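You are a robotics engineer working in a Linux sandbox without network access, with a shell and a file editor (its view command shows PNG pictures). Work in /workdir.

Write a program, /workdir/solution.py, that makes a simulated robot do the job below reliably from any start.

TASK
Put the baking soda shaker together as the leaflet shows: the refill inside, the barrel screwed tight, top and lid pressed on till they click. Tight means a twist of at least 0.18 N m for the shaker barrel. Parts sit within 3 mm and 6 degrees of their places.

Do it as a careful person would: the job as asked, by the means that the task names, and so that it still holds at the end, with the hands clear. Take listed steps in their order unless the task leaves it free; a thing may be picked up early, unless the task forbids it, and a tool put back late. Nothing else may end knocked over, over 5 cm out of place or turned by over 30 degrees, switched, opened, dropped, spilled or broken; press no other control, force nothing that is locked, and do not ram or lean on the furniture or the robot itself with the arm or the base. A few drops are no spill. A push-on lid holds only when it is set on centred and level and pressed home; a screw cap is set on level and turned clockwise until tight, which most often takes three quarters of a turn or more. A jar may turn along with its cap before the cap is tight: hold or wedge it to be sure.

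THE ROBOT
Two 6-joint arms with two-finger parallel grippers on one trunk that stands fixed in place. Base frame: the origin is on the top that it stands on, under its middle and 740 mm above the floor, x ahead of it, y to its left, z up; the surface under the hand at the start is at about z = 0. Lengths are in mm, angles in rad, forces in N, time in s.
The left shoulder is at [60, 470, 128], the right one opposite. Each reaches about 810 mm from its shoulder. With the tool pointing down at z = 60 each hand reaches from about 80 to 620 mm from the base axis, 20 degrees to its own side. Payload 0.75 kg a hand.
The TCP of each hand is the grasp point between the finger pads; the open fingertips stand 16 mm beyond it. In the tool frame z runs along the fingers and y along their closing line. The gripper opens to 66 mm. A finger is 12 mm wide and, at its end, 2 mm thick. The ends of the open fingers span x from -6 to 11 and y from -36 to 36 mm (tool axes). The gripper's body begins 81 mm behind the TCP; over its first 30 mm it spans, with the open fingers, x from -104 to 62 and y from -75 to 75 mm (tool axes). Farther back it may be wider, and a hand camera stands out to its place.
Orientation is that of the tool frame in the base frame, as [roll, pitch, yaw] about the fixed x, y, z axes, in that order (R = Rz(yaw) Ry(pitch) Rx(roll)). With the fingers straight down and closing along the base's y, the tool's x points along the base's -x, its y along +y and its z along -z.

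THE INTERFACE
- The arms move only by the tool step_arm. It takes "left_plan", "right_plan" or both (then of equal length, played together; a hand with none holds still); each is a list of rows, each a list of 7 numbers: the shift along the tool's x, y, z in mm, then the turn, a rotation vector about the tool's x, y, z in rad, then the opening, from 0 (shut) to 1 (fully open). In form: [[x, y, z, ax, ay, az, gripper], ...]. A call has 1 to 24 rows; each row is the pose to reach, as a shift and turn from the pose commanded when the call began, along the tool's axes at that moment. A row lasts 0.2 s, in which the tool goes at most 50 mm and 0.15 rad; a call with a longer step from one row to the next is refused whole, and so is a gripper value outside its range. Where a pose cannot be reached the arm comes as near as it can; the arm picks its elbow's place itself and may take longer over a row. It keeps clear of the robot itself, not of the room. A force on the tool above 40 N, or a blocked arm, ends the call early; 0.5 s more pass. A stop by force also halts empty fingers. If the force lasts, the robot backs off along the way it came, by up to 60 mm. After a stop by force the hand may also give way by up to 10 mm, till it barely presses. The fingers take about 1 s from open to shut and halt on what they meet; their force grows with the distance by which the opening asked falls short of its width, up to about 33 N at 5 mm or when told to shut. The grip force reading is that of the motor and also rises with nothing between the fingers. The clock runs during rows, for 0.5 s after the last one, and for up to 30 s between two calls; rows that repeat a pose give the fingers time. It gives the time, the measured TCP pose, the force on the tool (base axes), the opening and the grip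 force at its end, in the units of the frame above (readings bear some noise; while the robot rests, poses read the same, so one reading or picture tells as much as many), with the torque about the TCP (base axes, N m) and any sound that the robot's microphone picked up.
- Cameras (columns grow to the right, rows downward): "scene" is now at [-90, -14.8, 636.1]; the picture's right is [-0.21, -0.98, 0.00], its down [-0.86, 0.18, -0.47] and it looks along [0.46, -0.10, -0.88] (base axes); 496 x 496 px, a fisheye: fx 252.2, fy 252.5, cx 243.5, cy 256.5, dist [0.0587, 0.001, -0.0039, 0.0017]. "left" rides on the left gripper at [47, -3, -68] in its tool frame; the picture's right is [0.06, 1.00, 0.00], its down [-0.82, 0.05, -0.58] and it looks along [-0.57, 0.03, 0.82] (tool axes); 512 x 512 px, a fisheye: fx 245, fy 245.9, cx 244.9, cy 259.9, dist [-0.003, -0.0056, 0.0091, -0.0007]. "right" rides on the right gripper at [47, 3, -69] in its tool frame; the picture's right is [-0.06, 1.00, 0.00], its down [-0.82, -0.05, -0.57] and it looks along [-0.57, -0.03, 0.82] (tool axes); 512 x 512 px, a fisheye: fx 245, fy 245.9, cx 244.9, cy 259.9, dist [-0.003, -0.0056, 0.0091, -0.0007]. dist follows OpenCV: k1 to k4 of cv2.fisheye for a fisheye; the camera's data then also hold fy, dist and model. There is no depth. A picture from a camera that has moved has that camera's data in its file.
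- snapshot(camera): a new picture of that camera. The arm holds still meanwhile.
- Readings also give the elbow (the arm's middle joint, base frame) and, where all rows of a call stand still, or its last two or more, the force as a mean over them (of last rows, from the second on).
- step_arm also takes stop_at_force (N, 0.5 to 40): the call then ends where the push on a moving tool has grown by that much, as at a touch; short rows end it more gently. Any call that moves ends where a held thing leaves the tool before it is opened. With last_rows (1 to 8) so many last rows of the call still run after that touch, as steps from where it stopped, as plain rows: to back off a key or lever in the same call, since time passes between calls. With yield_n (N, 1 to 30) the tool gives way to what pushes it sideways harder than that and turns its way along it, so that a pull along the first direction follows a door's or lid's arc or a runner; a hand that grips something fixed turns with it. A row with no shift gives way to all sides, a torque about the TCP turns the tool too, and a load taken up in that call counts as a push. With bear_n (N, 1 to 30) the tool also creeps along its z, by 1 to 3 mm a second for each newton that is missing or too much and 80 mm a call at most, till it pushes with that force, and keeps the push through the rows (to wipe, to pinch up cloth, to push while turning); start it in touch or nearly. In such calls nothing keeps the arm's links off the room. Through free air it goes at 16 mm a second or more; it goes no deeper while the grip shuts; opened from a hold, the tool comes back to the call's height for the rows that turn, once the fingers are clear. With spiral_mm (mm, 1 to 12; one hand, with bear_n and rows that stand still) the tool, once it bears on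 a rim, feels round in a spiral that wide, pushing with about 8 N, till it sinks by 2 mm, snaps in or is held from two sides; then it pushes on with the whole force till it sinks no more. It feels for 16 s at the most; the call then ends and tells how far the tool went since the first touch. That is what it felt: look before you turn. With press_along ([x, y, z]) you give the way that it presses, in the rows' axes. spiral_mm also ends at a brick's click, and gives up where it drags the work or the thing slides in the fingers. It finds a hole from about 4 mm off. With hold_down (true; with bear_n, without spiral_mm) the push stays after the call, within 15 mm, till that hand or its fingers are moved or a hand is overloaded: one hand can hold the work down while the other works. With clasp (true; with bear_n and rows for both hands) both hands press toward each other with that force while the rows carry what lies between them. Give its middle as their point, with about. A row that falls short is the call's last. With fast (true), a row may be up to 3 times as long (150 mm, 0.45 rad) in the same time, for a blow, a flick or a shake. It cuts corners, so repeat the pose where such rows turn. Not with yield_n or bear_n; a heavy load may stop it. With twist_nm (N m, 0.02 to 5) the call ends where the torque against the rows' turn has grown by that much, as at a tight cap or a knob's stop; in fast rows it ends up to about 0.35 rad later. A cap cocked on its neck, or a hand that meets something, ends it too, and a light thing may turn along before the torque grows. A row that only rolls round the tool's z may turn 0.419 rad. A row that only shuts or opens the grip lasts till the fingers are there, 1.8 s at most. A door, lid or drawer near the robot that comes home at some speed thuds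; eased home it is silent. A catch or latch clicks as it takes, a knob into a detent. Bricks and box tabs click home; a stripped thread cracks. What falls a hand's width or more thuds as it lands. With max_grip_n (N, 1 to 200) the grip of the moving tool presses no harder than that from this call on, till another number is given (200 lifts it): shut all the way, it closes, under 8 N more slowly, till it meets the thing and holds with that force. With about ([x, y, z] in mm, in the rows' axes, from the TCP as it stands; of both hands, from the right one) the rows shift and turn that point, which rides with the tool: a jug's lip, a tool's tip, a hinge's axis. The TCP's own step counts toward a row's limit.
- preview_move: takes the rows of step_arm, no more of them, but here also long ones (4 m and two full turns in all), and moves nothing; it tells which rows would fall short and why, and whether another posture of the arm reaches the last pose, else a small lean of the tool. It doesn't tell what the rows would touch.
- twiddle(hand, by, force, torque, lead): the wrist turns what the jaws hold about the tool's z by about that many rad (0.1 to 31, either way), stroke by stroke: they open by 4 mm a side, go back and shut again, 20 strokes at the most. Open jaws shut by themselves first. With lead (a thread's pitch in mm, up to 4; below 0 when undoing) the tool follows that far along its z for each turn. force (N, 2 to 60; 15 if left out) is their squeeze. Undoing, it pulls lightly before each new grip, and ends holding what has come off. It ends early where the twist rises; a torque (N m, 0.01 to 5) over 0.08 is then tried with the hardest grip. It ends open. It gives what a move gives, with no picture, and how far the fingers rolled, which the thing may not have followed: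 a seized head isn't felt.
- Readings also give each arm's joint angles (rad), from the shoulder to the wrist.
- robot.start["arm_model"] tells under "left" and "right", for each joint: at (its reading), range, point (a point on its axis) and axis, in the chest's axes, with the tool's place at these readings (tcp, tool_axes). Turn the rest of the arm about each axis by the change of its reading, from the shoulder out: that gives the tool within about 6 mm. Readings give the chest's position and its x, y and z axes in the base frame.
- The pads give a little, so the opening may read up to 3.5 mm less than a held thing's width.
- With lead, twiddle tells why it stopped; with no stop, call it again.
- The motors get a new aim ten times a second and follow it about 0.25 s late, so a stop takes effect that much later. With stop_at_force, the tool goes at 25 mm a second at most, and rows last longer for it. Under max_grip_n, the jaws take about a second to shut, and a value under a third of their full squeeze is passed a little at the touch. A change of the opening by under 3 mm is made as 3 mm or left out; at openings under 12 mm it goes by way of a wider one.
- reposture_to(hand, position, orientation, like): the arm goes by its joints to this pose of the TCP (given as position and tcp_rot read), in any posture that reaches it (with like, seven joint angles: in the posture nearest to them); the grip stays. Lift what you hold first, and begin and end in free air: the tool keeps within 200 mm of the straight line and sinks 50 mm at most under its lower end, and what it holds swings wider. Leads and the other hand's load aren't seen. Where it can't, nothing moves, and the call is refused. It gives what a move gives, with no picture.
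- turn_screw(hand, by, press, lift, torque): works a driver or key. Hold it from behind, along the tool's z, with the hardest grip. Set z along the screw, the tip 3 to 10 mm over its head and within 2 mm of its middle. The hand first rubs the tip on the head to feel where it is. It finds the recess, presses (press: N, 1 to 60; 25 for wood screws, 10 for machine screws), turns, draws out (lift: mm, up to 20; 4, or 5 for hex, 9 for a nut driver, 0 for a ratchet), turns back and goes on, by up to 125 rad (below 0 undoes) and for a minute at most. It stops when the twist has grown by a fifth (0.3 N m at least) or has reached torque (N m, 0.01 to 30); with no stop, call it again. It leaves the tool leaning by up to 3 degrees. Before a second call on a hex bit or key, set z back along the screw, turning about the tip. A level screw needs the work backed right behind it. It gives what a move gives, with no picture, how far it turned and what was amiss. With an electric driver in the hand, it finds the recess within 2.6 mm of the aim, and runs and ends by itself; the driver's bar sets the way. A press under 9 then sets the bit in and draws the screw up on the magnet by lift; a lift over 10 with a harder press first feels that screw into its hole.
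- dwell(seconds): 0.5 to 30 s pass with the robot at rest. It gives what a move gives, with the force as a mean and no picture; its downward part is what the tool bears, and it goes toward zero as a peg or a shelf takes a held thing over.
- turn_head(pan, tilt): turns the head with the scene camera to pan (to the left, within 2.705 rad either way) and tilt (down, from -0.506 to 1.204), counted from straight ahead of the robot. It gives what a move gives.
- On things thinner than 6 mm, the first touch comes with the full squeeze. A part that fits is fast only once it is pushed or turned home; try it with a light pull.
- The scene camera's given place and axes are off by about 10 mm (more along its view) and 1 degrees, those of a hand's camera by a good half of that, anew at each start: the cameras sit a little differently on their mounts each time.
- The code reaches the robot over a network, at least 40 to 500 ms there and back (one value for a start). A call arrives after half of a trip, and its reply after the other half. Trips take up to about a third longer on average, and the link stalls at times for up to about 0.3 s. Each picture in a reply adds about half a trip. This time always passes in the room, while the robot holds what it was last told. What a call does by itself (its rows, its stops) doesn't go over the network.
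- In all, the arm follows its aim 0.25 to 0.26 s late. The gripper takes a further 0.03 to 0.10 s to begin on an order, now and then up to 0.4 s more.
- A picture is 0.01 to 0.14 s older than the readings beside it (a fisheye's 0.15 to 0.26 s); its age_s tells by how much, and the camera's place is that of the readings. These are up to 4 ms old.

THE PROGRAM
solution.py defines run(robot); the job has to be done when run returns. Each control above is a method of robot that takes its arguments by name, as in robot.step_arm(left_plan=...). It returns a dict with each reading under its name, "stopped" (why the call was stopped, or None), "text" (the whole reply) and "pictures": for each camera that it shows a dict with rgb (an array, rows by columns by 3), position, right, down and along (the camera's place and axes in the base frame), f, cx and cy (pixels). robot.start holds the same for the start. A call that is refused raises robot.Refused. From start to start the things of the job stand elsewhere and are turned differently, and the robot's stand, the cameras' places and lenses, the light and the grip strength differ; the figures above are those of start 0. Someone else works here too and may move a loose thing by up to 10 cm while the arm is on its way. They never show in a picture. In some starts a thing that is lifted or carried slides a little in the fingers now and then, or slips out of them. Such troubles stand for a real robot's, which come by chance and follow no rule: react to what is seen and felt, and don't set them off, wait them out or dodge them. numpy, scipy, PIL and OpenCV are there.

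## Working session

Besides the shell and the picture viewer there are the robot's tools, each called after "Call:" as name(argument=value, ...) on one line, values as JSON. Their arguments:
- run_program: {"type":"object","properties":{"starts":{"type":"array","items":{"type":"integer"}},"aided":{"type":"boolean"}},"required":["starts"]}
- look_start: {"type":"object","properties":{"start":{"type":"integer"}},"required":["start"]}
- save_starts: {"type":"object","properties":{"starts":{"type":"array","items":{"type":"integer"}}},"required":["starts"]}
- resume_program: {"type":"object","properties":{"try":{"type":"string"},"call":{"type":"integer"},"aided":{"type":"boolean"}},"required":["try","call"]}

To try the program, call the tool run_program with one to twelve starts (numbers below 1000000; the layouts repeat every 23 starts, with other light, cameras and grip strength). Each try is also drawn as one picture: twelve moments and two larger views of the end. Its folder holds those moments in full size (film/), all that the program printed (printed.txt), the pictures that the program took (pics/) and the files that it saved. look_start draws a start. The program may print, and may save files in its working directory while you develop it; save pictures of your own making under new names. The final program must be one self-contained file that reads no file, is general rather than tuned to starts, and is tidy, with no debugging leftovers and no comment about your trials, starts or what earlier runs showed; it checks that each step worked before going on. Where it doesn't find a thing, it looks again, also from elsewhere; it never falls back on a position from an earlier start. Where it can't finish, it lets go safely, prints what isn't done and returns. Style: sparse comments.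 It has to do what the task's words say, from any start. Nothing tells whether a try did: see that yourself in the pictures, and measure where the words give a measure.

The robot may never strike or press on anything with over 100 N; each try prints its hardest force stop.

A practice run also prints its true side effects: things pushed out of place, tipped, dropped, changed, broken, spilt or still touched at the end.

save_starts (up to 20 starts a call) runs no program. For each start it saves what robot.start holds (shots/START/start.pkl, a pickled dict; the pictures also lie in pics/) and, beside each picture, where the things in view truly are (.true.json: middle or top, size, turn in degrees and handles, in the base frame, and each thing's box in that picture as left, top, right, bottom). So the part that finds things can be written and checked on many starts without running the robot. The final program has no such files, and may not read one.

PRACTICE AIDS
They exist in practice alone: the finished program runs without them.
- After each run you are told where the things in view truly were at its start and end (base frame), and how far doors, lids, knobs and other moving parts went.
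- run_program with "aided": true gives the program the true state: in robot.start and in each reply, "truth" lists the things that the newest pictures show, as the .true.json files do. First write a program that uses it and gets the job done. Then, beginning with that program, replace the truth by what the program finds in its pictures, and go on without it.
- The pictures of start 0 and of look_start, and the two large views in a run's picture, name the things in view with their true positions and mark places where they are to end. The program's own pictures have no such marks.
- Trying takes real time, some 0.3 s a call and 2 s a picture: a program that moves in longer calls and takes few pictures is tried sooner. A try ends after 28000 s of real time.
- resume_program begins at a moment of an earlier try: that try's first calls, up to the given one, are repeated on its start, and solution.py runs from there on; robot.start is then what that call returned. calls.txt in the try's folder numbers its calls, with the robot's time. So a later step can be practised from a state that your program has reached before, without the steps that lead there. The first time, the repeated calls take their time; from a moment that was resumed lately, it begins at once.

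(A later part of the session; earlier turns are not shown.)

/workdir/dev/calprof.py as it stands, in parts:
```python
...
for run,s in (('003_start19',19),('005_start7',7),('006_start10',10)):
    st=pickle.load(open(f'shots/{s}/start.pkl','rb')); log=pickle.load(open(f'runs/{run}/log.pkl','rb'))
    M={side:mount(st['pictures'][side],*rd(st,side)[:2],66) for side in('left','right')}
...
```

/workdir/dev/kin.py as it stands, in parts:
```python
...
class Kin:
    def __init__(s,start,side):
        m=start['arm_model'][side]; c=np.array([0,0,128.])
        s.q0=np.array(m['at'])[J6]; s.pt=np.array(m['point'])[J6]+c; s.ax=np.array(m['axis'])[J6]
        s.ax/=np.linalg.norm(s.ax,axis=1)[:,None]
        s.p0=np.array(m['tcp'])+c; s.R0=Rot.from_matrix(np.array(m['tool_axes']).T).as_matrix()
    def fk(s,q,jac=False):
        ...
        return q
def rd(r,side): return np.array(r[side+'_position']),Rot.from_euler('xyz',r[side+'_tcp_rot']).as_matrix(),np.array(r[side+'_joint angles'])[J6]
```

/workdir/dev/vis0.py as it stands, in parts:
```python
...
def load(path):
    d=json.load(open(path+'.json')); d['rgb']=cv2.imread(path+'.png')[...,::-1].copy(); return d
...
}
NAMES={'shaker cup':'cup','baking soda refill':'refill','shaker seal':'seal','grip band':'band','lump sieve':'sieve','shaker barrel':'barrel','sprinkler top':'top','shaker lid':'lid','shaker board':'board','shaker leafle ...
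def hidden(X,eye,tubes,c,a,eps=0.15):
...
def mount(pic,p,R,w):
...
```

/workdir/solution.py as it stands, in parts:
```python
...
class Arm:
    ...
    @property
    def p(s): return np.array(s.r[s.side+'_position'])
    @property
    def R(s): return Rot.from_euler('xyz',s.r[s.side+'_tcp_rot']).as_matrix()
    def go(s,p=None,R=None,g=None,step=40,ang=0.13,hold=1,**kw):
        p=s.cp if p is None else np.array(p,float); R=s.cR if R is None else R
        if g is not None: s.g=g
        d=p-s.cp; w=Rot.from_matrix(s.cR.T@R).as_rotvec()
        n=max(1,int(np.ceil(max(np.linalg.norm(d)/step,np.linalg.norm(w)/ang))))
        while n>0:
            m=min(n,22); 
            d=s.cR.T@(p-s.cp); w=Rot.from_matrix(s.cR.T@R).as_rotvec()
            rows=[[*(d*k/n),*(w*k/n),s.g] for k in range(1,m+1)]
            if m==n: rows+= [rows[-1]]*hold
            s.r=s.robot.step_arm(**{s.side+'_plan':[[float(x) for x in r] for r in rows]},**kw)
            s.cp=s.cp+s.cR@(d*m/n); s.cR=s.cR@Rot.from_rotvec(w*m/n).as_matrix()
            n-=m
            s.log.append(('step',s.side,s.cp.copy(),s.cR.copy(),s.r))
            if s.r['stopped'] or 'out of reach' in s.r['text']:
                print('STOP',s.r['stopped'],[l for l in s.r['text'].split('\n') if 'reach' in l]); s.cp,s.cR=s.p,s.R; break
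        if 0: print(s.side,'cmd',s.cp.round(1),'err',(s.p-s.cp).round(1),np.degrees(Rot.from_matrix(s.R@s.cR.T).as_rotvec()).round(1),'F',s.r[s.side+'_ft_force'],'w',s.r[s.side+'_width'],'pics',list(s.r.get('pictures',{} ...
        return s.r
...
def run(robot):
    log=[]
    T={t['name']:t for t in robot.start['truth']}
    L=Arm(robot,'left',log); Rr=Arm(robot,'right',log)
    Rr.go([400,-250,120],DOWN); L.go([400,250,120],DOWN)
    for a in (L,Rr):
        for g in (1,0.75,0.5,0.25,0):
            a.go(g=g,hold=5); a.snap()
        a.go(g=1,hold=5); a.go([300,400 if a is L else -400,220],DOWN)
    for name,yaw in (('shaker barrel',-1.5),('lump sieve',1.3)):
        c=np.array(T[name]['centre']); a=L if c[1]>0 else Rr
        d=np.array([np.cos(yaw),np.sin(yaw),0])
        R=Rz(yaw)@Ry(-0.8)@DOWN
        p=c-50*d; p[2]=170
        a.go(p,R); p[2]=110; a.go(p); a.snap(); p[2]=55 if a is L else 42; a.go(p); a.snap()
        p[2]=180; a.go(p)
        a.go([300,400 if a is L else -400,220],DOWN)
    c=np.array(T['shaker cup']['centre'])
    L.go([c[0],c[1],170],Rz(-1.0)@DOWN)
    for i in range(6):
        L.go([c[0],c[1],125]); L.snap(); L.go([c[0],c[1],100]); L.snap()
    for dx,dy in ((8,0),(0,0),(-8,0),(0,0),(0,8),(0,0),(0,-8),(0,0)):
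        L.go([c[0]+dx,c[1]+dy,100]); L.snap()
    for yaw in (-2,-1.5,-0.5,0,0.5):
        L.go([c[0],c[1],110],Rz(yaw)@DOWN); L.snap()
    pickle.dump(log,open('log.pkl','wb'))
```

View /tmp/a.png

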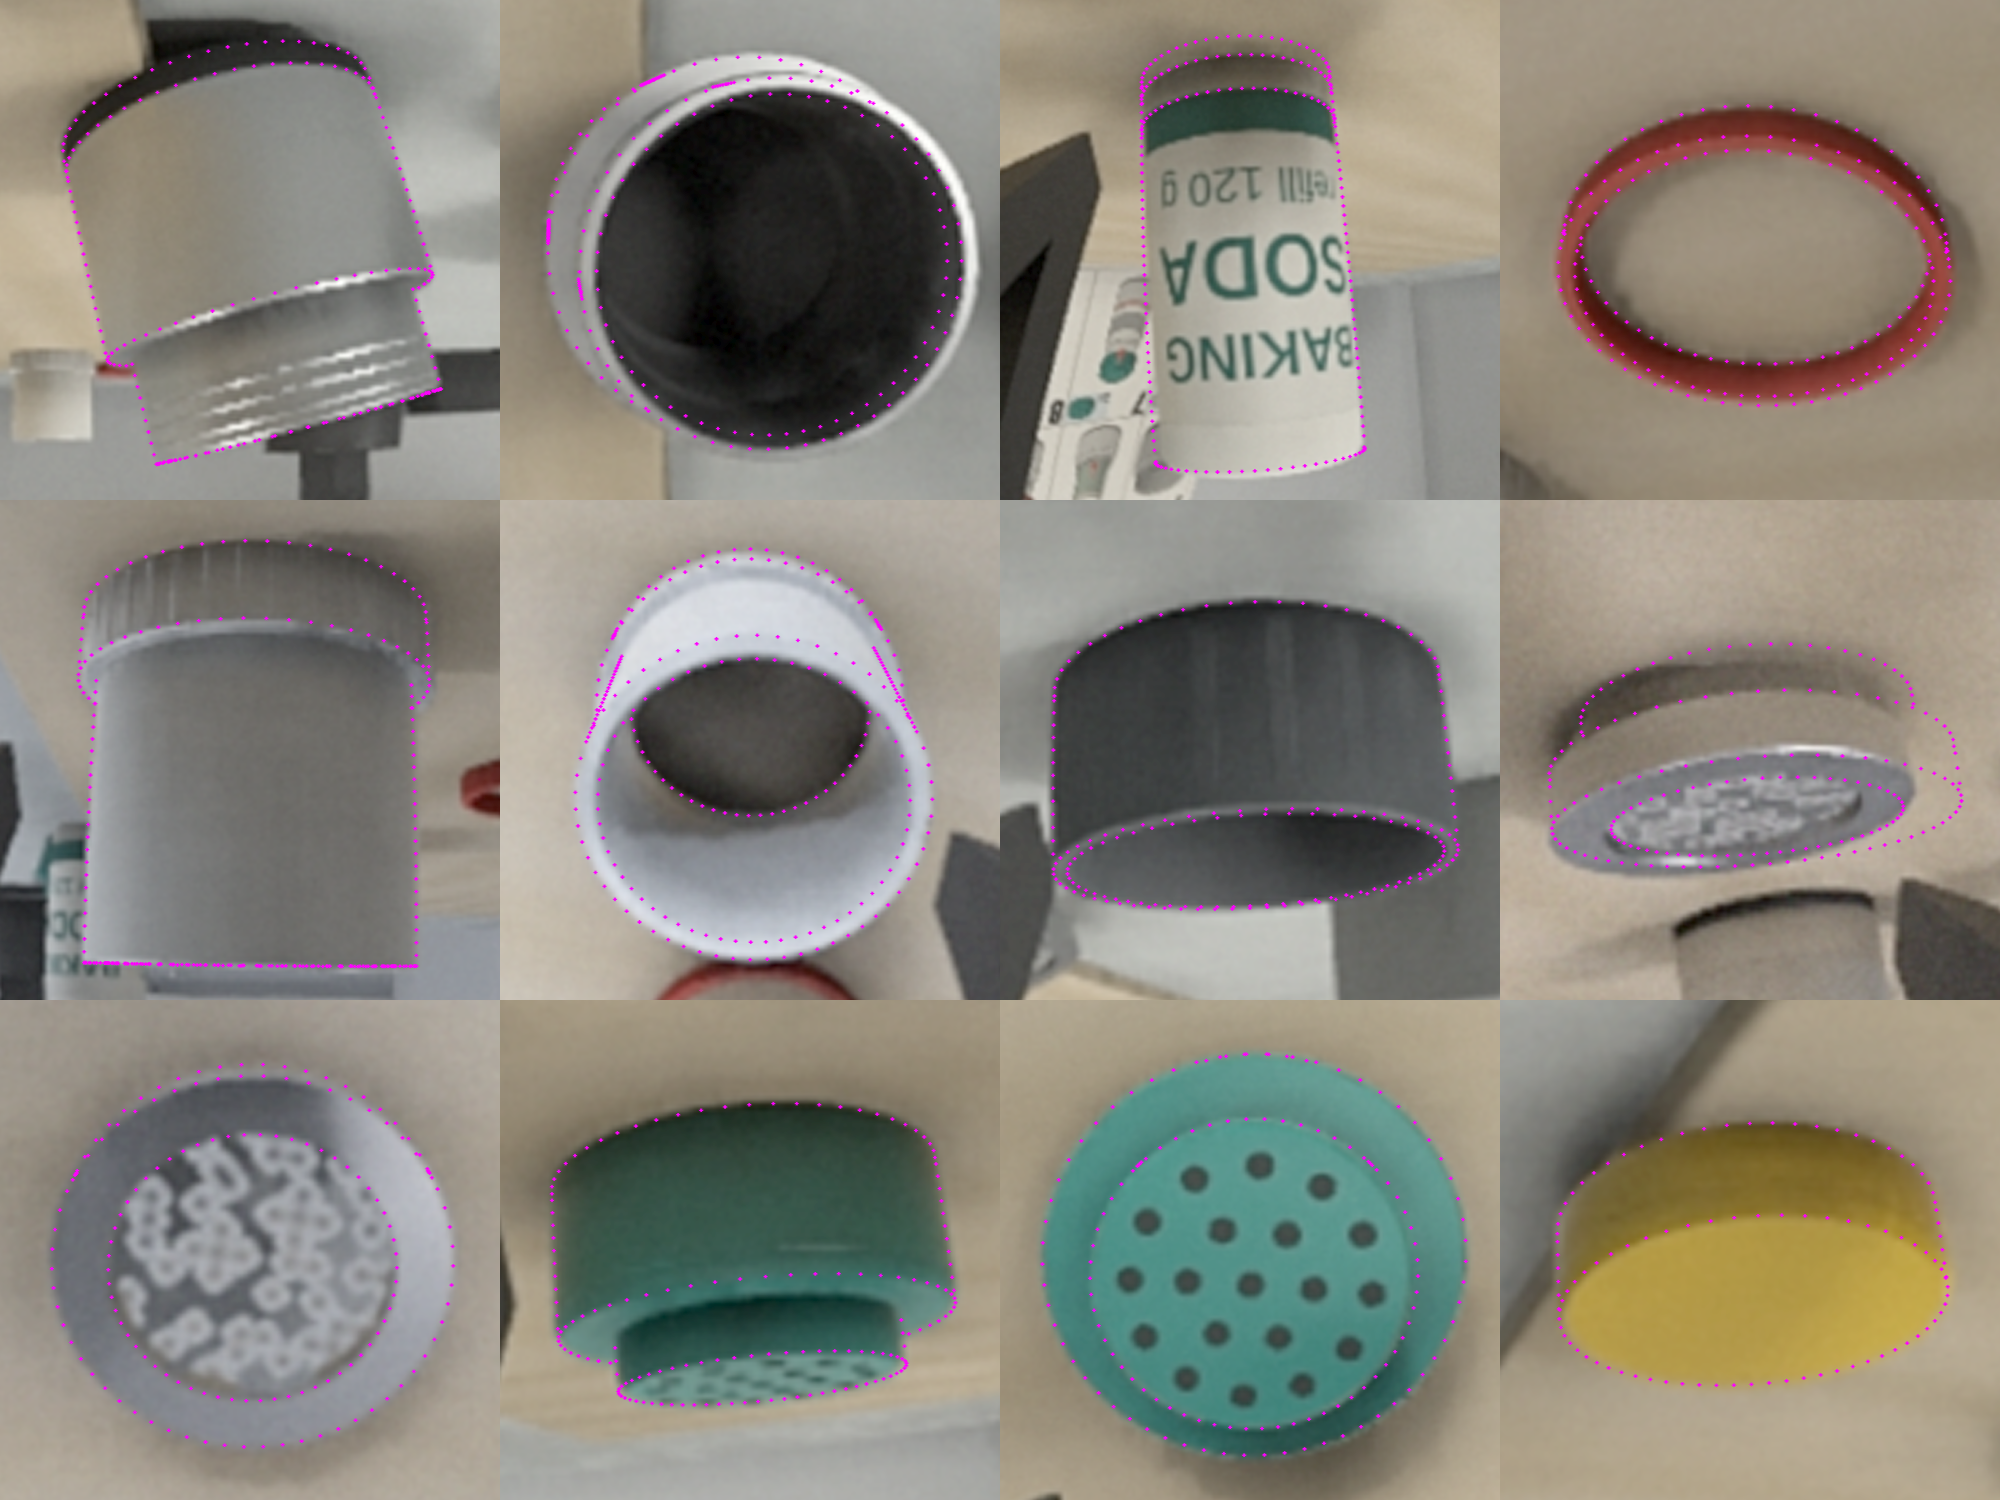

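```bash
mkdir -p /workdir/src; cd /workdir; cat > src/a_geom.py <<'EOF'
"""Assembles the baking soda shaker: cup, refill, seal, barrel, band, sieve, top, lid."""
from dataclasses import dataclass, replace

import cv2
import numpy as np
from scipy.optimize import linear_sum_assignment
from scipy.spatial.transform import Rotation

UP = np.array([0.0, 0.0, 1.0])
BOARD_SIZE = np.array([410.0, 800.0])
BOARD_TOP = 9.0
TIP = 16.0
OPEN = 66.0


def rot(w):
    return Rotation.from_rotvec(w).as_matrix()


def rotvec(R):
    return Rotation.from_matrix(R).as_rotvec()


def norm(v):
    return np.linalg.norm(v, axis=-1)


def unit(v):
    return v / (np.linalg.norm(v, axis=-1, keepdims=True) + 1e-12)


def across(v, axis):
    return v - (v @ axis)[..., None] * axis


def angle(a, b):
    return np.degrees(np.arctan2(norm(np.cross(a, b)), a @ b))


def swing(a, b):
    return rot(unit(np.cross(a, b)) * np.radians(angle(a, b)))


def downward(yaw):
    return rot(UP * yaw) @ np.diag([-1.0, 1.0, -1.0])


@dataclass(frozen=True)
class Shape:
    """A round part: tubes (inner radius, outer radius, z from, z to) and visible rings (radius, z, weight)."""
    tubes: tuple
    rings: tuple
    seat: float

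    @property
    def height(self):
        return max(t[3] for t in self.tubes)

    @property
    def radius(self):
        return max(t[1] for t in self.tubes)


SHAPES = {
    'cup': Shape(((0, 29.5, 0, 4), (23.4, 29.5, 4, 38.8), (23.4, 25.5, 38.8, 58)),
                 ((29.4, 0, 0.7), (29.5, 4.1, 0.7), (29.5, 38.8, 1), (25.5, 58, 0.7), (23.4, 58, 1.3)), 0.0),
    'refill': Shape(((0, 21.5, 0, 82),), ((21.5, 0, 0.6), (21.5, 82, 1), (21.5, 11.7, 0.5)), 5.0),
    'seal': Shape(((27, 29.5, 0, 8),), ((29.5, 0, 1), (29.5, 8, 1), (27, 0, 1), (27, 8, 1)), 38.8),
    'barrel': Shape(((26.5, 29.5, 0, 12), (23.2, 26.5, 11, 58)),
                    ((29.5, 0, 1), (29.5, 12, 0.7), (26.5, 58, 1), (23.2, 58, 1), (23.2, 11, 1)), 46.8),
    'band': Shape(((28, 30, 0, 28),), ((30, 0, 1), (30, 28, 1), (28, 0, 1), (28, 28, 1)), 58.8),
    'sieve': Shape(((0, 22, 0, 7.6), (0, 26.5, 7.6, 15)),
                   ((22, 0, 0.3), (26.5, 7.6, 0.5), (26.5, 15, 1), (19, 15, 0.7)), 97.2),
    'top': Shape(((0, 30, 0, 23.1), (0, 21.6, 23.1, 31.2)), ((30, 0, 1), (30, 23.1, 1), (21.6, 31.2, 1)), 92.0),
    'lid': Shape(((0, 25, 0, 12.6),), ((25, 0, 1), (25, 12.6, 1)), 115.0),
}
ORDER = list(SHAPES)


@dataclass(frozen=True)
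class Body:
    """A part with the middle of its foot and its axis."""
    name: str
    foot: np.ndarray
    axis: np.ndarray

    @property
    def shape(self):
        return SHAPES[self.name]

    @property
    def middle(self):
        return self.at(self.shape.height / 2)

    @property
    def top(self):
        return self.at(self.shape.height)

    def at(self, z):
        return self.foot + z * self.axis

    def moved(self, shift, R=np.eye(3), about=np.zeros(3)):
        return Body(self.name, about + R @ (self.foot - about) + shift, R @ self.axis)

    def hides(self, points, eye, grow=-0.15):
        P, D = points - self.foot, eye - points
        z, dz = P @ self.axis, D @ self.axis + 1e-9
        P, D = across(P, self.axis), across(D, self.axis)
        a, b, c = (D * D).sum(-1) + 1e-12, (P * D).sum(-1), (P * P).sum(-1)
        hidden = np.zeros(z.shape, bool)
        for inner, outer, z0, z1 in self.shape.tubes:
            t0, t1 = (z0 - grow - z) / dz, (z1 + grow - z) / dz
            lo, hi = np.maximum(np.minimum(t0, t1), 0), np.minimum(np.maximum(t0, t1), 1)
            near, first, last = (a * t * t + 2 * b * t + c for t in (np.clip(-b / a, lo, hi), lo, hi))
            hidden |= (hi > lo) & (near < (outer + grow) ** 2) & (np.maximum(first, last) > (inner - grow) ** 2 * (inner > 0))
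        return hidden

    def outline(self, eye, count=90):
        """Points, tangents and weights of the edges that can be seen from eye."""
        side = across(eye - self.foot, self.axis) + 1e-6
        u, far = unit(side), norm(side)
        v = np.cross(self.axis, u)
        t = (np.arange(count) + 0.5)[:, None] * 2 * np.pi / count
        radial, tangent = np.cos(t) * u + np.sin(t) * v, np.cos(t) * v - np.sin(t) * u
        rows = [(self.at(z) + r * radial, tangent, np.full(count, w)) for r, z, w in self.shape.rings]
        for _, r, z0, z1 in self.shape.tubes:
            if far > 1.02 * r and z1 - z0 > 5.5:
                zs = np.arange(z0 + 1.5, z1 - 1, 180 / count)[:, None]
                weight = np.full(len(zs), np.clip(1.5 * far / norm(eye - self.middle), 0.3, 1))
                for sign in (1, -1):
                    rim = r * (u * r / far + sign * v * np.sqrt(1 - (r / far) ** 2))
                    rows.append((self.at(zs) + rim, np.tile(sign * self.axis, (len(zs), 1)), weight))
        points, tangents, weights = (np.concatenate(column) for column in zip(*rows))
        seen = ~self.hides(points, eye)
        return points[seen], tangents[seen], weights[seen]
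EOF
cat > src/b_view.py <<'EOF'


class View:
    """A fisheye picture with its camera's pose."""

    def __init__(self, picture):
        self.rgb = picture['rgb']
        self.focal = np.array([picture['f'], picture['fy']])
        self.centre = np.array([picture['cx'], picture['cy']])
        self.dist = np.array(picture['dist'])
        self.eye = np.array(picture['position'], float)
        self.R = rot(rotvec(np.array([picture['right'], picture['down'], picture['along']]).T))
        self.image = cv2.GaussianBlur(self.rgb.astype(np.float32), (0, 0), 0.7)
        self.floor = 0.15 * np.percentile(self.image, 70)
        dark = cv2.GaussianBlur(self.image.max(2), (0, 0), 1.5) < 9
        rows, columns = np.indices(dark.shape)
        dark &= np.hypot(columns - self.centre[0], rows - self.centre[1]) > 235
        self.blind = cv2.dilate(dark.astype(np.uint8), np.ones((13, 13), np.uint8))
        self.blind[[0, 1, 2, -3, -2, -1]] = self.blind[:, [0, 1, 2, -3, -2, -1]] = 1
        self.fingers = None
        self.maps = None

    def stretch(self, theta):
        return 1 + np.polyval([*self.dist[::-1], 0], theta * theta)

    def pixel(self, points):
        X = (points - self.eye) @ self.R
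        r = np.hypot(X[..., 0], X[..., 1]) + 1e-9
        theta = np.arctan2(r, X[..., 2])
        return self.centre + self.focal * X[..., :2] * (theta * self.stretch(theta) / r)[..., None]

    def ray(self, pixels):
        m = (np.asarray(pixels, float) - self.centre) / self.focal
        r = norm(m) + 1e-9
        theta = r
        for _ in range(8):
            theta = r / self.stretch(theta)
        return np.concatenate([m * (np.sin(theta) / r)[..., None], np.cos(theta)[..., None]], -1) @ self.R.T

    def sample(self, pixels, image=None):
        image = self.image if image is None else image
        flat = pixels.reshape(-1, 2).astype(np.float32)
        grid = np.concatenate([flat, np.zeros((1024 - len(flat) % 1024, 2), np.float32)]).reshape(-1, 1024, 2)
        values = cv2.remap(image, grid, None, cv2.INTER_LINEAR, borderMode=cv2.BORDER_REPLICATE)
        return values.reshape((-1,) + image.shape[2:])[:len(flat)].reshape(pixels.shape[:-1] + image.shape[2:])

    def sees(self, points):
        pixels = self.pixel(points)
        seen = self.sample(pixels, self.blind) == 0
        if self.fingers:
            mask, tcp, closing, width = self.fingers
            seen &= (self.sample(pixels, mask) == 0) | (abs((points - tcp) @ closing) < width / 2 - 1.5)
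        return seen

    def normals(self, points, tangents):
        pixels = self.pixel(points)
        t = unit(self.pixel(points + 0.05 * tangents) - pixels)
        return pixels, t[:, ::-1] * [1, -1]

    def slopes(self, points, normals):
        """Pixels along the normals for each mm that the points move."""
        here = self.pixel(points)
        return np.stack([((self.pixel(points + 0.01 * e) - here) * normals).sum(1) / 0.01 for e in np.eye(3)], 1)

    def nearest_edges(self, pixels, normals, reach, image=None):
        """Offset and contrast of the likeliest edge along each normal; a grey image must brighten along it."""
        offsets = np.arange(-int(2 * reach + 2), int(2 * reach + 2) + 0.1, 0.5)
        steps = np.r_[offsets[0] - 0.5, offsets, offsets[-1] + 0.5]
        line = pixels[:, None] + steps[:, None] * normals[:, None]
        along = (normals[:, ::-1] * [1, -1])[:, None]
        strip = self.sample(np.stack([line - along, line, line + along]), image).mean(0)
        change, level = strip[:, 2:] - strip[:, :-2], strip[:, 1:-1]
        if image is None:
            change, level = norm(change), level.mean(-1)
        change = np.maximum(change, 0)
        contrast = change / (level + self.floor)
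        peak = (change[:, 1:-1] >= change[:, :-2]) & (change[:, 1:-1] > change[:, 2:])
        merit = peak * np.sqrt(np.minimum(contrast[:, 1:-1], 0.25)) * np.exp(-0.5 * (offsets[1:-1] / reach) ** 2)
        i, k = np.arange(len(pixels)), merit.argmax(1) + 1
        a, b, c = change[i, k - 1], change[i, k], change[i, k + 1]
        found = merit.max(1) > 0
        return found * (offsets[k] + 0.25 * (a - c) / np.minimum(a - 2 * b + c, -1e-6)), found * contrast[i, k]

    def edge_sums(self, pixels, normals, weights, reach):
        """Mean contrast across an outline for each shift of it by up to reach pixels."""
        if self.maps is None:
            gx, gy = (cv2.Sobel(self.image, cv2.CV_32F, i, 1 - i, scale=1 / 8) for i in (1, 0))
            level = cv2.GaussianBlur(self.image.mean(2), (0, 0), 1.5) + self.floor
            xx, xy, yy = ((a * b).sum(2) / level ** 2 for a, b in ((gx, gx), (gx, gy), (gy, gy)))
            maps = []
            for t in np.arange(8) * np.pi / 8:
                c, s = float(np.cos(t)), float(np.sin(t))
                contrast = np.sqrt(np.clip(xx * c * c + 2 * xy * c * s + yy * s * s, 0, 0.01))
                maps.append(cv2.GaussianBlur(contrast * (1 - self.blind), (0, 0), 0.9))
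            self.maps = np.pad(maps - 0.7 * np.roll(maps, 4, 0), ((0, 0), (150, 150), (150, 150)))
        turns = np.round(np.arctan2(normals[:, 1], normals[:, 0]) * 8 / np.pi).astype(int) % 8
        total = np.zeros((2 * reach + 1,) * 2, np.float32)
        for k, (x, y), w in zip(turns, np.round(pixels).astype(int) + 150, weights.tolist()):
            total += w * self.maps[k, y - reach:y + reach + 1, x - reach:x + reach + 1]
        return total / (weights.sum() + 5)


def visible_edges(view, body, others, count=90):
    points, tangents, weights = body.outline(view.eye, count)
    seen = view.sees(points)
    for other in others:
        if other is not body:
            seen &= ~other.hides(points, view.eye, 0.1)
    return points[seen], tangents[seen], weights[seen]


def spread(bodies, shift, tilt, own=None):
    """Covariance of the bodies' poses: a shared shift (mm) and tilt (degrees), and each one's own (side, height, tilt)."""
    link = np.zeros((6 * len(bodies), 6))
    private = np.zeros((6 * len(bodies),) * 2)
    for i, body in enumerate(bodies):
        link[6 * i:6 * i + 6] = np.eye(6)
        link[6 * i:6 * i + 3, 3:] = np.cross(np.eye(3), body.middle - bodies[-1].top).T
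        side, height, lean = own[i] if own else (0.01, 0.01, 0.01)
        axial = np.outer(body.axis, body.axis)
        private[6 * i:6 * i + 3, 6 * i:6 * i + 3] = side ** 2 * (np.eye(3) - axial) + height ** 2 * axial
        private[6 * i + 3:6 * i + 6, 6 * i + 3:6 * i + 6] = np.radians(lean) ** 2 * np.eye(3)
    shared = np.zeros((6, 6))
    shared[:3, :3] = shift if np.ndim(shift) == 2 else np.diag(np.broadcast_to(shift, 3) ** 2.0)
    shared[3:, 3:] = np.radians(tilt) ** 2 * np.eye(3)
    return link @ shared @ link.T + private


@dataclass
class Fit:
    bodies: list
    matches: list
    merit: float
    misfit: float

    @property
    def body(self):
        return self.bodies[-1]


def refine(view, bodies, expected, cov, screens=(), reaches=(2.5, 2, 1.5, 1.2, 1, 0.8, 0.8)):
    """Fits the bodies' edges to the picture, held near the expected poses."""
    stiffness = np.linalg.inv(cov)
    for reach in reaches:
        H, g = stiffness.copy(), np.zeros(len(cov))
        hits, totals = [], []
        for i, body in enumerate(bodies):
            points, tangents, weights = visible_edges(view, body, [*bodies, *screens])
            totals.append(weights.sum())
            if len(points) < 3:
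                hits.append(0.0)
                continue
            pixels, normals = view.normals(points, tangents)
            offsets, contrast = view.nearest_edges(pixels, normals, reach)
            strength = weights * np.clip((contrast - 0.012) / 0.04, 0, 1)
            hits.append((strength * np.exp(-0.5 * (offsets / 0.6) ** 2)).sum())
            slopes = view.slopes(points, normals)
            J = np.hstack([slopes, np.cross(points - body.middle, slopes)])
            JW = J.T * (2 * strength / reach ** 2 / (1 + (2 * offsets / reach) ** 2))
            H[6 * i:6 * i + 6, 6 * i:6 * i + 6] += JW @ J
            g[6 * i:6 * i + 6] = JW @ offsets
        off = np.concatenate([[*(b.middle - e.middle), *np.cross(e.axis, b.axis)] for b, e in zip(bodies, expected)])
        step = np.linalg.solve(H, g - stiffness @ off)
        bodies = [b.moved(x[:3], rot(x[3:]), b.middle) for b, x in zip(bodies, step.reshape(-1, 6))]
    misfit = off @ stiffness @ off
    matches = [h / (t + 5) for h, t in zip(hits, totals)]
    return Fit(bodies, matches, (sum(hits) - 0.5 * misfit) / (sum(totals) + 10), misfit)


def locate(view, expected, shift, tilt, own=None, screens=(), keep=4, cov=None):
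    """Searches for bodies that lie within about twice shift (mm) and tilt (degrees) of the expected poses."""
    cov = spread(expected, shift, tilt, own) if cov is None else cov
    pivot = expected[-1].top
    sight, far = unit(pivot - view.eye), norm(pivot - view.eye)
    reach = int(np.clip(2.2 * np.max(shift) * view.focal[0] / far, 3, 110))
    u = unit(np.cross(expected[-1].axis, sight))
    v = np.cross(expected[-1].axis, u)
    leans = [np.zeros(3)]
    for ring in np.arange(3.0, min(1.6 * tilt, 10) + 0.1, 3.0):
        turns = np.linspace(0, 2 * np.pi, 6, endpoint=False) + ring
        leans += [np.radians(ring) * (np.cos(t) * u + np.sin(t) * v) for t in turns]
    steps = int(min(2 * np.max(shift), 24) / (0.022 * far))
    shifts = np.arange(-reach, reach + 1) * far / view.focal[0] / np.max(shift)
    penalty = 0.0006 * (shifts[:, None] ** 2 + shifts ** 2)
    guesses = []
    for lean in leans:
        for depth in np.arange(-steps, steps + 1) * 0.022 * far:
            bodies = [b.moved(depth * sight, rot(lean), pivot) for b in expected]
            edges = [visible_edges(view, b, [*bodies, *screens], 48) for b in bodies]
            points, tangents, weights = (np.concatenate(column) for column in zip(*edges))
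            if len(points) > 10:
                sums = view.edge_sums(*view.normals(points, tangents), weights, reach) - penalty
                row, column = np.unravel_index(sums.argmax(), sums.shape)
                turn = swing(sight, view.ray(view.pixel(pivot) + [column - reach, row - reach]))
                guesses.append((sums.max(), [b.moved(0, turn, view.eye) for b in bodies]))
    guesses.sort(key=lambda guess: -guess[0])
    starts = [expected] + [bodies for _, bodies in guesses[:keep]]
    return max((refine(view, bodies, expected, cov, screens) for bodies in starts), key=lambda fit: fit.merit)
EOF
cat > src/c_arm.py <<'EOF'


class Failed(Exception):
    pass


# Edges of one finger in the tool frame, with y counted from the half opening: far edge, tip, outer edge.
FINGER_EDGES = np.array([[[-2.9, -0.06, 15.9], [-24.3, 5.97, -42.0]],
                         [[5.2, -0.07, 16.4], [-3.3, -0.07, 16.2]],
                         [[7.1, 2.67, 15.3], [15.0, 20.2, -24.3]]])
JOINTS = [0, 1, 3, 4, 5, 6]
STICK = np.array([2.5, 11.0, 7.0, 1.0, 2.0, 2.5]) / 1000


def finger_edges(width):
    points, tangents = [], []
    for side in (1, -1):
        for (a, b), count, outward in zip(FINGER_EDGES, (24, 8, 18), (-1, -1, 1)):
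            points.append((np.linspace(a, b, count) + [0, width / 2, 0]) * [1, side, 1])
            tangents.append(np.tile(unit(b - a) * [1, side, 1] * side * outward, (count, 1)))
    return np.concatenate(points), np.concatenate(tangents)


class Arm:
    """One arm. Its poses are in the frame of its own readings, which is a little off the base frame."""

    def __init__(self, robot, side):
        self.robot, self.side = robot, side
        self.sign = 1 if side == 'left' else -1
        model, chest = robot.start['arm_model'][side], np.array(robot.start['chest position'])
        self.q0 = np.array(model['at'])[JOINTS]
        self.limits = np.array(model['range'])[JOINTS]
        self.pivots = np.array(model['point'])[JOINTS] + chest
        self.axes = unit(np.array(model['axis'])[JOINTS])
        self.tool0 = np.array(model['tcp']) + chest, rot(rotvec(np.array(model['tool_axes']).T))
        self.shoulder = self.pivots[1]
        self.sag = np.zeros(6)
        self.grip = 1.0
        self.force_limit = None
        self.sounds = ''
        self.read(robot.start)
        self.aim = self.p, self.R
        self.mount = None

    def forward(self, q):
        R, t, axes, pivots = np.eye(3), np.zeros(3), [], []
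        for axis, pivot, turn in zip(self.axes, self.pivots, rot(self.axes * (q - self.q0)[:, None])):
            axes.append(R @ axis)
            pivots.append(R @ pivot + t)
            t, R = t + R @ (pivot - turn @ pivot), R @ turn
        p, axes = R @ self.tool0[0] + t, np.array(axes)
        return p, R @ self.tool0[1], np.vstack([np.cross(axes, p - np.array(pivots)).T, axes.T])

    def inverse(self, p, R, q):
        for _ in range(40):
            p_now, R_now, J = self.forward(q)
            error = np.r_[p - p_now, rotvec(R @ R_now.T)]
            if norm(error[:3]) + 300 * norm(error[3:]) < 0.005:
                return q
            step = np.linalg.lstsq(J, error, rcond=None)[0]
            q = q + step * min(1, 0.3 / abs(step).max())
        return None

    def bearing(self, p):
        return np.arctan2(p[1] - self.shoulder[1], p[0] - self.shoulder[0])

    def posture(self, p, R, margin=0.1):
        """Joint angles for a pose in the usual elbow-up posture, or None if it is out of reach."""
        wrist = p - 200 * R[:, 2]
        bearing = self.bearing(wrist)
        roll = rotvec(R @ (swing(-UP, R[:, 2]) @ downward(bearing)).T) @ -R[:, 2]
        q = self.inverse(p, R, np.array([bearing * self.axes[0, 2], 0.1, 1.6, 0, 1.4, (roll * np.sign(self.axes[5, 2]))]))
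        if q is None or (q < self.limits[:, 0] + margin).any() or (q > self.limits[:, 1] - margin).any() or q[2] < 0.35:
            return None
        return q

    def read(self, reply):
        self.reply = reply
        self.p = np.array(reply[self.side + '_position'])
        self.R = Rotation.from_euler('xyz', reply[self.side + '_tcp_rot']).as_matrix()
        self.width = reply[self.side + '_width']
        self.force = np.array(reply[self.side + '_ft_force'])
        self.torque = np.array(reply[self.side + '_ft_torque'])
        q = np.array(reply[self.side + '_joint angles'])[JOINTS]
        exact = self.inverse(self.p, self.R, q)
        self.q = q if exact is None else exact
        self.sounds += ' '.join(line for line in reply['text'].lower().split('\n') if 'sound' in line or 'heard' in line)

    def play(self, poses, **options):
        """Sends commanded poses; False if the call ended early."""
        for first in range(0, len(poses), 24):
            p0, R0 = self.aim
            part = poses[first:first + 24]
            rows = [[*map(float, R0.T @ (p - p0)), *map(float, rotvec(R0.T @ R)), self.grip] for p, R in part]
            reply = self.robot.step_arm(**{self.side + '_plan': rows}, **options)
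            self.read(reply)
            self.aim = part[-1]
            if reply['stopped'] or 'out of reach' in reply['text'] or 'bear_n' in options:
                self.aim = self.forward(self.q + self.sag)[:2]
                return not reply['stopped'] and 'out of reach' not in reply['text']
        return True

    def move(self, p, R=None, step=35.0, turn=0.11, **options):
        """Goes straight to a pose, aiming each joint beyond it by what its friction takes up."""
        R = self.R if R is None else R
        shift, twist = p - self.p, rotvec(self.R.T @ R)
        count = int(max(norm(shift) / step, norm(twist) / turn)) + 1
        aimed = self.inverse(*self.aim, self.q)
        start = q = self.q
        lead = self.sag if aimed is None else aimed - q
        way, poses = np.zeros(6), [self.aim]
        for k in range(1, count + 1):
            ahead = self.inverse(self.p + shift * k / count, self.R @ rot(twist * k / count), q)
            if ahead is None:
                raise Failed(f'the {self.side} hand cannot reach {np.round(p)}')
            moving = abs(ahead - q) > 0.0006 / count
            way = np.where(moving, np.sign(ahead - q), way)
            lead = np.where(moving, self.sag + way * STICK, lead)
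            q = ahead
            poses += self.bridge(poses[-1], self.forward(q + lead)[:2])
        done = self.play(poses[1:] + poses[-1:], **options)
        if done:
            left = q + lead - self.q
            went = (abs(self.q - start) > 0.0008) & (way != 0)
            short = (q - self.q) * way > 0.0008
            self.sag = np.where(went | short, left - way * STICK, np.clip(self.sag, left - STICK, left + STICK))
            TRACE('move', side=self.side, start=start, want=q, cmd=q + lead, got=self.q, way=way, err=self.p - p, size=shift)  #dbg
        return done

    @staticmethod
    def bridge(a, b):
        shift, twist = b[0] - a[0], rotvec(a[1].T @ b[1])
        count = int(max(norm(shift) / 49, norm(twist) / 0.148)) + 1
        return [(a[0] + shift * k / count, a[1] @ rot(twist * k / count)) for k in range(1, count + 1)]

    def settle(self, p, R=None, side=0.7, height=2.0, tries=3, **options):
        R = self.R if R is None else R
        for _ in range(tries):
            if not self.move(p, R, **options):
                return False
            miss = R.T @ (p - self.p)
            if norm(miss[:2]) < side and abs(miss[2]) < height:
                break
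        return True

    def jump(self, p, R):
        """Goes by the joints through free air, which also makes the commanded pose known again."""
        q = self.posture(p, R, 0.02)
        like = {} if q is None else {'like': [float(x) for x in np.insert(q, 2, 0)]}
        euler = [float(x) for x in Rotation.from_matrix(R).as_euler('xyz')]
        self.read(self.robot.reposture_to(hand=self.side, position=[float(x) for x in p], orientation=euler, **like))
        self.aim = p, R

    def set_grip(self, width, force=None, rows=2):
        self.grip = float(np.clip(width / OPEN, 0, 1))
        options = {} if force is None else {'max_grip_n': force}
        self.play([self.aim] * rows, **options)

    def calibrate(self):
        """Finds the camera's place on the hand from the outline of the open fingers."""
        view = View(self.robot.snapshot(camera=self.side)['pictures'][self.side])
        view.eye, view.R = self.R.T @ (view.eye - self.p), self.R.T @ view.R
        given = view.R
        points, tangents = finger_edges(self.width)
        grey = view.image.mean(2)
        soft = cv2.GaussianBlur(np.log(grey + 10), (0, 0), 2)
        normals = view.normals(points, tangents)[1]
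        line = np.arange(-21, 21.1, 1.5)
        shifts = np.stack(np.meshgrid(line[2:-2], line[4:-4], line), -1).reshape(-1, 3)
        pixels = view.pixel(points[::2] - shifts[:, None])
        rise = view.sample(pixels + 3 * normals[::2], soft) - view.sample(pixels - 3 * normals[::2], soft)
        view.eye = view.eye + shifts[np.minimum(rise, 0.8).mean(1).argmax()]
        for reach in (4, 3, 2, 1.5, 1, 1):
            pixels, normals = view.normals(points, tangents)
            offsets, contrast = view.nearest_edges(pixels, normals, reach, grey)
            slopes = view.slopes(points, normals)
            J = -np.hstack([slopes, np.cross(points - view.eye, slopes)])
            JW = J.T * (np.clip(contrast / 0.1, 0, 1) / (1 + (2 * offsets / reach) ** 2))
            hold = np.diag([0, 0, 0, 2500, 2500, 2500])
            step = np.linalg.solve(JW @ J + hold, JW @ offsets - hold[:, 3:] @ rotvec(view.R @ given.T))
            view.eye, view.R = view.eye + step[:3], rot(step[3:]) @ view.R
        self.mount = view.eye, view.R
        return np.mean((abs(offsets) < 0.6) & (contrast > 0.05)) > 0.8

    def look(self):
        view = View(self.robot.snapshot(camera=self.side)['pictures'][self.side])
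        self.place_camera(view)
        TRACE('look', side=self.side, view=view, p=self.p, R=self.R, width=self.width, mount=self.mount, q=self.q)  #dbg
        return view

    def place_camera(self, view):
        view.eye, view.R = self.p + self.R @ self.mount[0], self.R @ self.mount[1]
        mask = np.zeros(view.rgb.shape[:2], np.uint8)
        points = view.pixel(finger_edges(self.width)[0] @ self.R.T + self.p)
        for finger in (points[:50], points[50:]):
            far, tip, outer = finger[:24], finger[24:32], finger[32:]
            wide = np.sign(outer[-1, 0] - tip[0, 0]) * 400
            polygon = np.vstack([far[::-1], tip[::-1], outer, outer[-1] + [wide, -15], [outer[-1, 0] + wide, 600], [far[-1, 0], 600]])
            cv2.fillPoly(mask, [np.round(polygon).astype(np.int32)], 1)
        view.fingers = cv2.dilate(mask, np.ones((7, 7), np.uint8)), self.p, self.R[:, 1], self.width

    def to_tool(self, body):
        return body.moved(-self.R.T @ self.p, self.R.T)

    def from_tool(self, body):
        return body.moved(self.p, self.R)
EOF
cat > dev/dbg.py <<'EOF'
import pickle as _pickle, traceback as _tb, time as _time, zlib as _zlib
_LOG = []
def TRACE(kind, **k):
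    if 'view' in k:
        v = k.pop('view')
        if kind in ('look', 'scene'):
            v.index = sum(1 for e in _LOG if e['kind'] in ('look', 'scene'))
            k['pic'] = dict(png=cv2.imencode('.png', v.rgb)[1], f=v.focal[0], fy=v.focal[1], cx=v.centre[0], cy=v.centre[1], dist=v.dist, position=v.eye, right=v.R[:, 0], down=v.R[:, 1], along=v.R[:, 2])
        k['index'] = getattr(v, 'index', None)
    for key, x in list(k.items()):
        if isinstance(x, (list, tuple)) and x and isinstance(x[0], Body): k[key] = [(b.name, b.foot, b.axis) for b in x]
    _LOG.append(dict(kind=kind, call=_Spy.n, **k))
def SAY(*a):
    with np.printoptions(precision=1, suppress=True, linewidth=200):
        print(f'[{_Spy.n} {_Spy.t:.0f}s v{sum(1 for e in _LOG if e["kind"] in ("look", "scene")) - 1}]', *[round(float(x), 2) if isinstance(x, (float, np.floating)) else x for x in a])
class _Spy:
    n = 0; t = 0
    def __init__(s, robot): s._r = robot; s.start = robot.start; s.Refused = robot.Refused; s.truth = {}; s._truth(robot.start)
    def _truth(s, r):
        for t in r.get('truth') or []: s.truth[t['name']] = t
    def __getattr__(s, name):
        f = getattr(s._r, name)
        def call(**k):
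            r = f(**k); _Spy.n += 1; _Spy.t = r.get('time_s', _Spy.t); s._truth(r)
            extra = [l for l in r['text'].split('\n') if not l.startswith(('time_s', 'left_', 'right_', 'chest', 'head', 'left joints', 'right joints', 'taken'))]
            if extra or r['stopped']: SAY('  <', name, r['stopped'], extra)
            _LOG.append(dict(kind='call', call=_Spy.n, name=name, args=k, reply={a: b for a, b in r.items() if a not in ('pictures', 'text')}))
            return r
        return call
_run = run
def run(robot):
    t0 = _time.time(); c0 = _time.process_time()
    try: _run(_Spy(robot))
    except Exception: print(_tb.format_exc())
    finally:
        _pickle.dump(_LOG, open('log.pkl', 'wb')); print('real', round(_time.time() - t0), 'cpu', round(_time.process_time() - c0))
EOF
cat > dev/build.py <<'EOF'
import sys,glob
final='final' in sys.argv
extra=[a for a in sys.argv[1:] if a.endswith('.py')]
s=''.join(open(f).read() for f in sorted(glob.glob('/workdir/src/*.py')))
if final: s=''.join(l for l in s.splitlines(True) if not l.rstrip().endswith('#dbg'))
else: s+=''.join('\n'+open(f).read() for f in extra)+'\n'+open('/workdir/dev/dbg.py').read()
open('/workdir/solution.py','w').write(s); compile(s,'solution.py','exec'); print(len(s.splitlines()),'lines')
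EOF
cat > dev/lib.py <<'EOF'
import glob,pickle,sys,json
for _f in sorted(glob.glob('/workdir/src/*.py')): exec(compile(open(_f).read(),_f,'exec'))
def TRACE(*a,**k): pass
def SAY(*a): print(*a)
np.set_printoptions(suppress=True,linewidth=200,precision=1)
NAMES={'shaker cup':'cup','baking soda refill':'refill','shaker seal':'seal','grip band':'band','lump sieve':'sieve','shaker barrel':'barrel','sprinkler top':'top','shaker lid':'lid','shaker board':'board','shaker leaflet':'leaflet'}
def getlog(run):
    d=glob.glob(f'/workdir/runs/{int(run):03d}_*')[0]; return pickle.load(open(d+'/log.pkl','rb'))
def getview(log,i):
    e=[e for e in log if e['kind'] in('look','scene')][i]; p=dict(e['pic']); p['rgb']=cv2.imdecode(p['png'],1); v=View(p)
    if e['kind']=='look':
        a=Arm.__new__(Arm); a.p,a.R,a.width,a.mount=e['p'],e['R'],e['width'],e['mount']; a.place_camera(v); v.arm=a
    v.e=e; return v
def B(l): return [Body(*x) for x in l]
def draw(v,bodies,S=500,box=None,text='',screens=()):
    pts=[v.pixel(visible_edges(v,b,[*bodies,*screens],60)[0]) for b in bodies]
    if box is None:
        P=np.concatenate(pts+[np.zeros((0,2))])
        if len(P)<2: box=(0,0,512)
        else: mid=(P.min(0)+P.max(0))/2; h=int((P.max(0)-P.min(0)).max()/2+14); box=(int(mid[0])-h,int(mid[1])-h,2*h)
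    x0,y0,w=box; k=S/w; M=np.array([[k,0,(0.5-x0)*k-0.5],[0,k,(0.5-y0)*k-0.5]])
    im=cv2.warpAffine(v.rgb,M,(S,S),flags=cv2.INTER_CUBIC); im=(255*(im/255.)**0.75).astype(np.uint8)
    for p,col in zip(pts,[(255,0,255),(0,255,0),(0,80,255),(255,128,0),(0,255,255)]*4):
        for q in p@M[:,:2].T+M[:,2]: cv2.circle(im,(int(q[0]*16),int(q[1]*16)),15,col,-1,cv2.LINE_AA,4)
    cv2.putText(im,text,(4,16),0,0.5,(0,0,0),3); cv2.putText(im,text,(4,16),0,0.5,(255,255,0),1)
    return im
def grid(ims,path='/tmp/a.png',cols=4):
    S=ims[0].shape[0]; cols=min(cols,len(ims)); rows=(len(ims)+cols-1)//cols; M=np.zeros((rows*S,cols*S,3),np.uint8)
    for i,im in enumerate(ims): M[i//cols*S:(i//cols+1)*S,i%cols*S:(i%cols+1)*S]=im
    cv2.imwrite(path,M[...,::-1])
EOF
cat > dev/show.py <<'EOF'
# usage: show.py RUN idx idx ... [full] [raw]  -> /tmp/a.png with fits drawn
import sys; sys.path.insert(0,'/workdir/dev')
from lib import *
log=getlog(sys.argv[1]); ims=[]; idx=[]
for a in sys.argv[2:]:
    if a[0].isdigit(): idx+=list(range(int(a.split('-')[0]),int(a.split('-')[-1])+1))
S=400 if len(idx)>6 else 560
for i in idx:
    v=getview(log,i); fits=[e for e in log if e['kind']=='fit' and e['index']==i]
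    last={tuple(b[0] for b in e['bodies']):e for e in fits}
    bodies=[b for e in last.values() for b in B(e['bodies'])]
    ims.append(draw(v,[] if 'raw' in sys.argv else bodies,S,(0,0,512) if 'full' in sys.argv else None,f"v{i} "+' '.join('%.2f'%m for e in last.values() for m in e['matches'])))
grid(ims,cols=4 if len(idx)>6 else 3)
EOF
cat > /tmp/a5.py <<'EOF'
import sys,time; sys.path.insert(0,'/workdir/dev')
from lib import *
class Rb: pass
log=pickle.load(open('runs/006_start10/log.pkl','rb')); st=pickle.load(open('shots/10/start.pkl','rb'))
rb=Rb(); rb.start=st; rb.snapshot=lambda camera:st
A=Arm(rb,'left'); print(A.calibrate(),A.mount[0])
for yaw in(-2.5,-1,0,1): print(A.posture(np.array([230,0,150.]),downward(yaw)))
Rr=Arm(rb,'right')
for yaw in(2.5,1,0,-1): print(Rr.posture(np.array([230,0,150.]),downward(yaw)))
sn=[(i,l) for i,l in enumerate(log) if l[0]=='snap']; c0=np.array([276,-10,9.])
for i,l in sn[14:]:
    A.read(log[i-1][4]); v=View(l[4]['pictures']['left']); A.place_camera(v); t=time.time()
    f=locate(v,[Body('cup',c0,UP)],7,2.5)
    print('read',A.p-c0,'top err',f.body.top-c0-[0,0,58],'tilt',np.degrees(f.body.axis[:2]),round(f.matches[0],2),round(time.time()-t,2))
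EOF
python3 /tmp/a5.py
```

```text
True [ 48.2  -6.8 -63.5]
[ 1.2  0.5  1.1 -0.   1.5 -1.3]
[1.2 0.5 1.1 0.  1.5 0.2]
[1.2 0.5 1.1 0.  1.5 1.2]
[1.2 0.5 1.1 0.  1.5 2.2]
[ 1.2  0.5  1.1 -0.   1.5 -1.3]
[1.2 0.5 1.1 0.  1.5 0.2]
[1.2 0.5 1.1 0.  1.5 1.2]
[1.2 0.5 1.1 0.  1.5 2.2]
read [ -0.7   0.5 113.2] top err [ 3.6  0.7 -3.2] tilt [-1.6 -0.7] 0.71 0.18
read [-0.5  0.3 92.5] top err [ 3.1  0.1 -2.7] tilt [-1.6 -0.8] 0.63 0.2
read [ -1.6   2.4 107.3] top err [ 3.4  0.5 -2.9] tilt [-1.5 -0.6] 0.71 0.19
read [ 0.  0. 93.] top err [ 3.4  0.2 -2.8] tilt [-1.5 -0.8] 0.64 0.19
read [ -0.8   1.6 110.8] top err [ 3.9  0.4 -2.8] tilt [-1.5 -0.8] 0.69 0.18
read [-0.1  0.7 92.7] top err [ 3.6  0.1 -2.8] tilt [-1.5 -0.9] 0.63 0.19
read [ -1.    1.5 109.5] top err [ 3.8  0.1 -3. ] tilt [-1.1 -0.5] 0.7 0.19
read [-0.2  0.7 92.1] top err [ 3.5  0.1 -2.7] tilt [-1.6 -0.8] 0.67 0.2
read [ -1.3   2.7 107.3] top err [ 3.8  0.6 -2.4] tilt [-1.6 -0.7] 0.71 0.2
read [-0.8  1.7 89.6] top err [ 3.2 -0.  -3.3] tilt [-1.6 -0.7] 0.57 0.2
read [ -1.2   2.  108.9] top err [ 3.6  0.3 -2.9] tilt [-1.4 -0.7] 0.68 0.19
read [-0.2  0.7 91.6] top err [ 3.5  0.3 -2.8] tilt [-1.4 -0.6] 0.65 0.19
read [ 5.8  0.9 91.5] top err [ 3.2  0.2 -2.8] tilt [-1.4 -0.8] 0.64 0.19
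read [ 0.8  0.2 88.7] top err [ 3.1  0.4 -3.7] tilt [-1.7 -1. ] 0.63 0.21
read [-7.6  0.4 82.4] top err [ 3.1 -0.1 -2.9] tilt [-2.  -1.3] 0.63 0.22
read [-1.3  1.1 85.8] top err [ 3.3 -0.3 -3.1] tilt [-1.7 -1.1] 0.63 0.22
read [-2.2  8.  80.4] top err [ 4.8 -0.3 -5.7] tilt [-0.6 -1.2] 0.49 0.22
read [ 0.4  1.9 92.8] top err [ 3.3  0.4 -2.7] tilt [-1.6 -0.7] 0.66 0.2
read [ 0.6 -6.  92. ] top err [ 3.3 -0.2 -3. ] tilt [-1.3 -1.1] 0.59 0.19
read [-1.7 -0.6 80.2] top err [ 3.2 -0.6 -3.2] tilt [-1.6 -1.3] 0.58 0.23
read [-1.9  1.5 87.2] top err [ 1.9  0.1 -2.6] tilt [-1.  -0.3] 0.7 0.22
read [-1.6  0.4 89.6] top err [ 2.2  0.  -2.5] tilt [-1.2 -0.6] 0.63 0.19
read [-0.8  0.3 90.6] top err [ 2.8  0.8 -2.3] tilt [-2.9 -1. ] 0.57 0.19
read [-1.3  1.  91.5] top err [ 3.9  1.4 -3.1] tilt [-1.6 -1.7] 0.59 0.19
read [-0.8  0.5 92.6] top err [ 4.1  3.5 -5.4] tilt [-0.9 -0.7] 0.48 0.2
```

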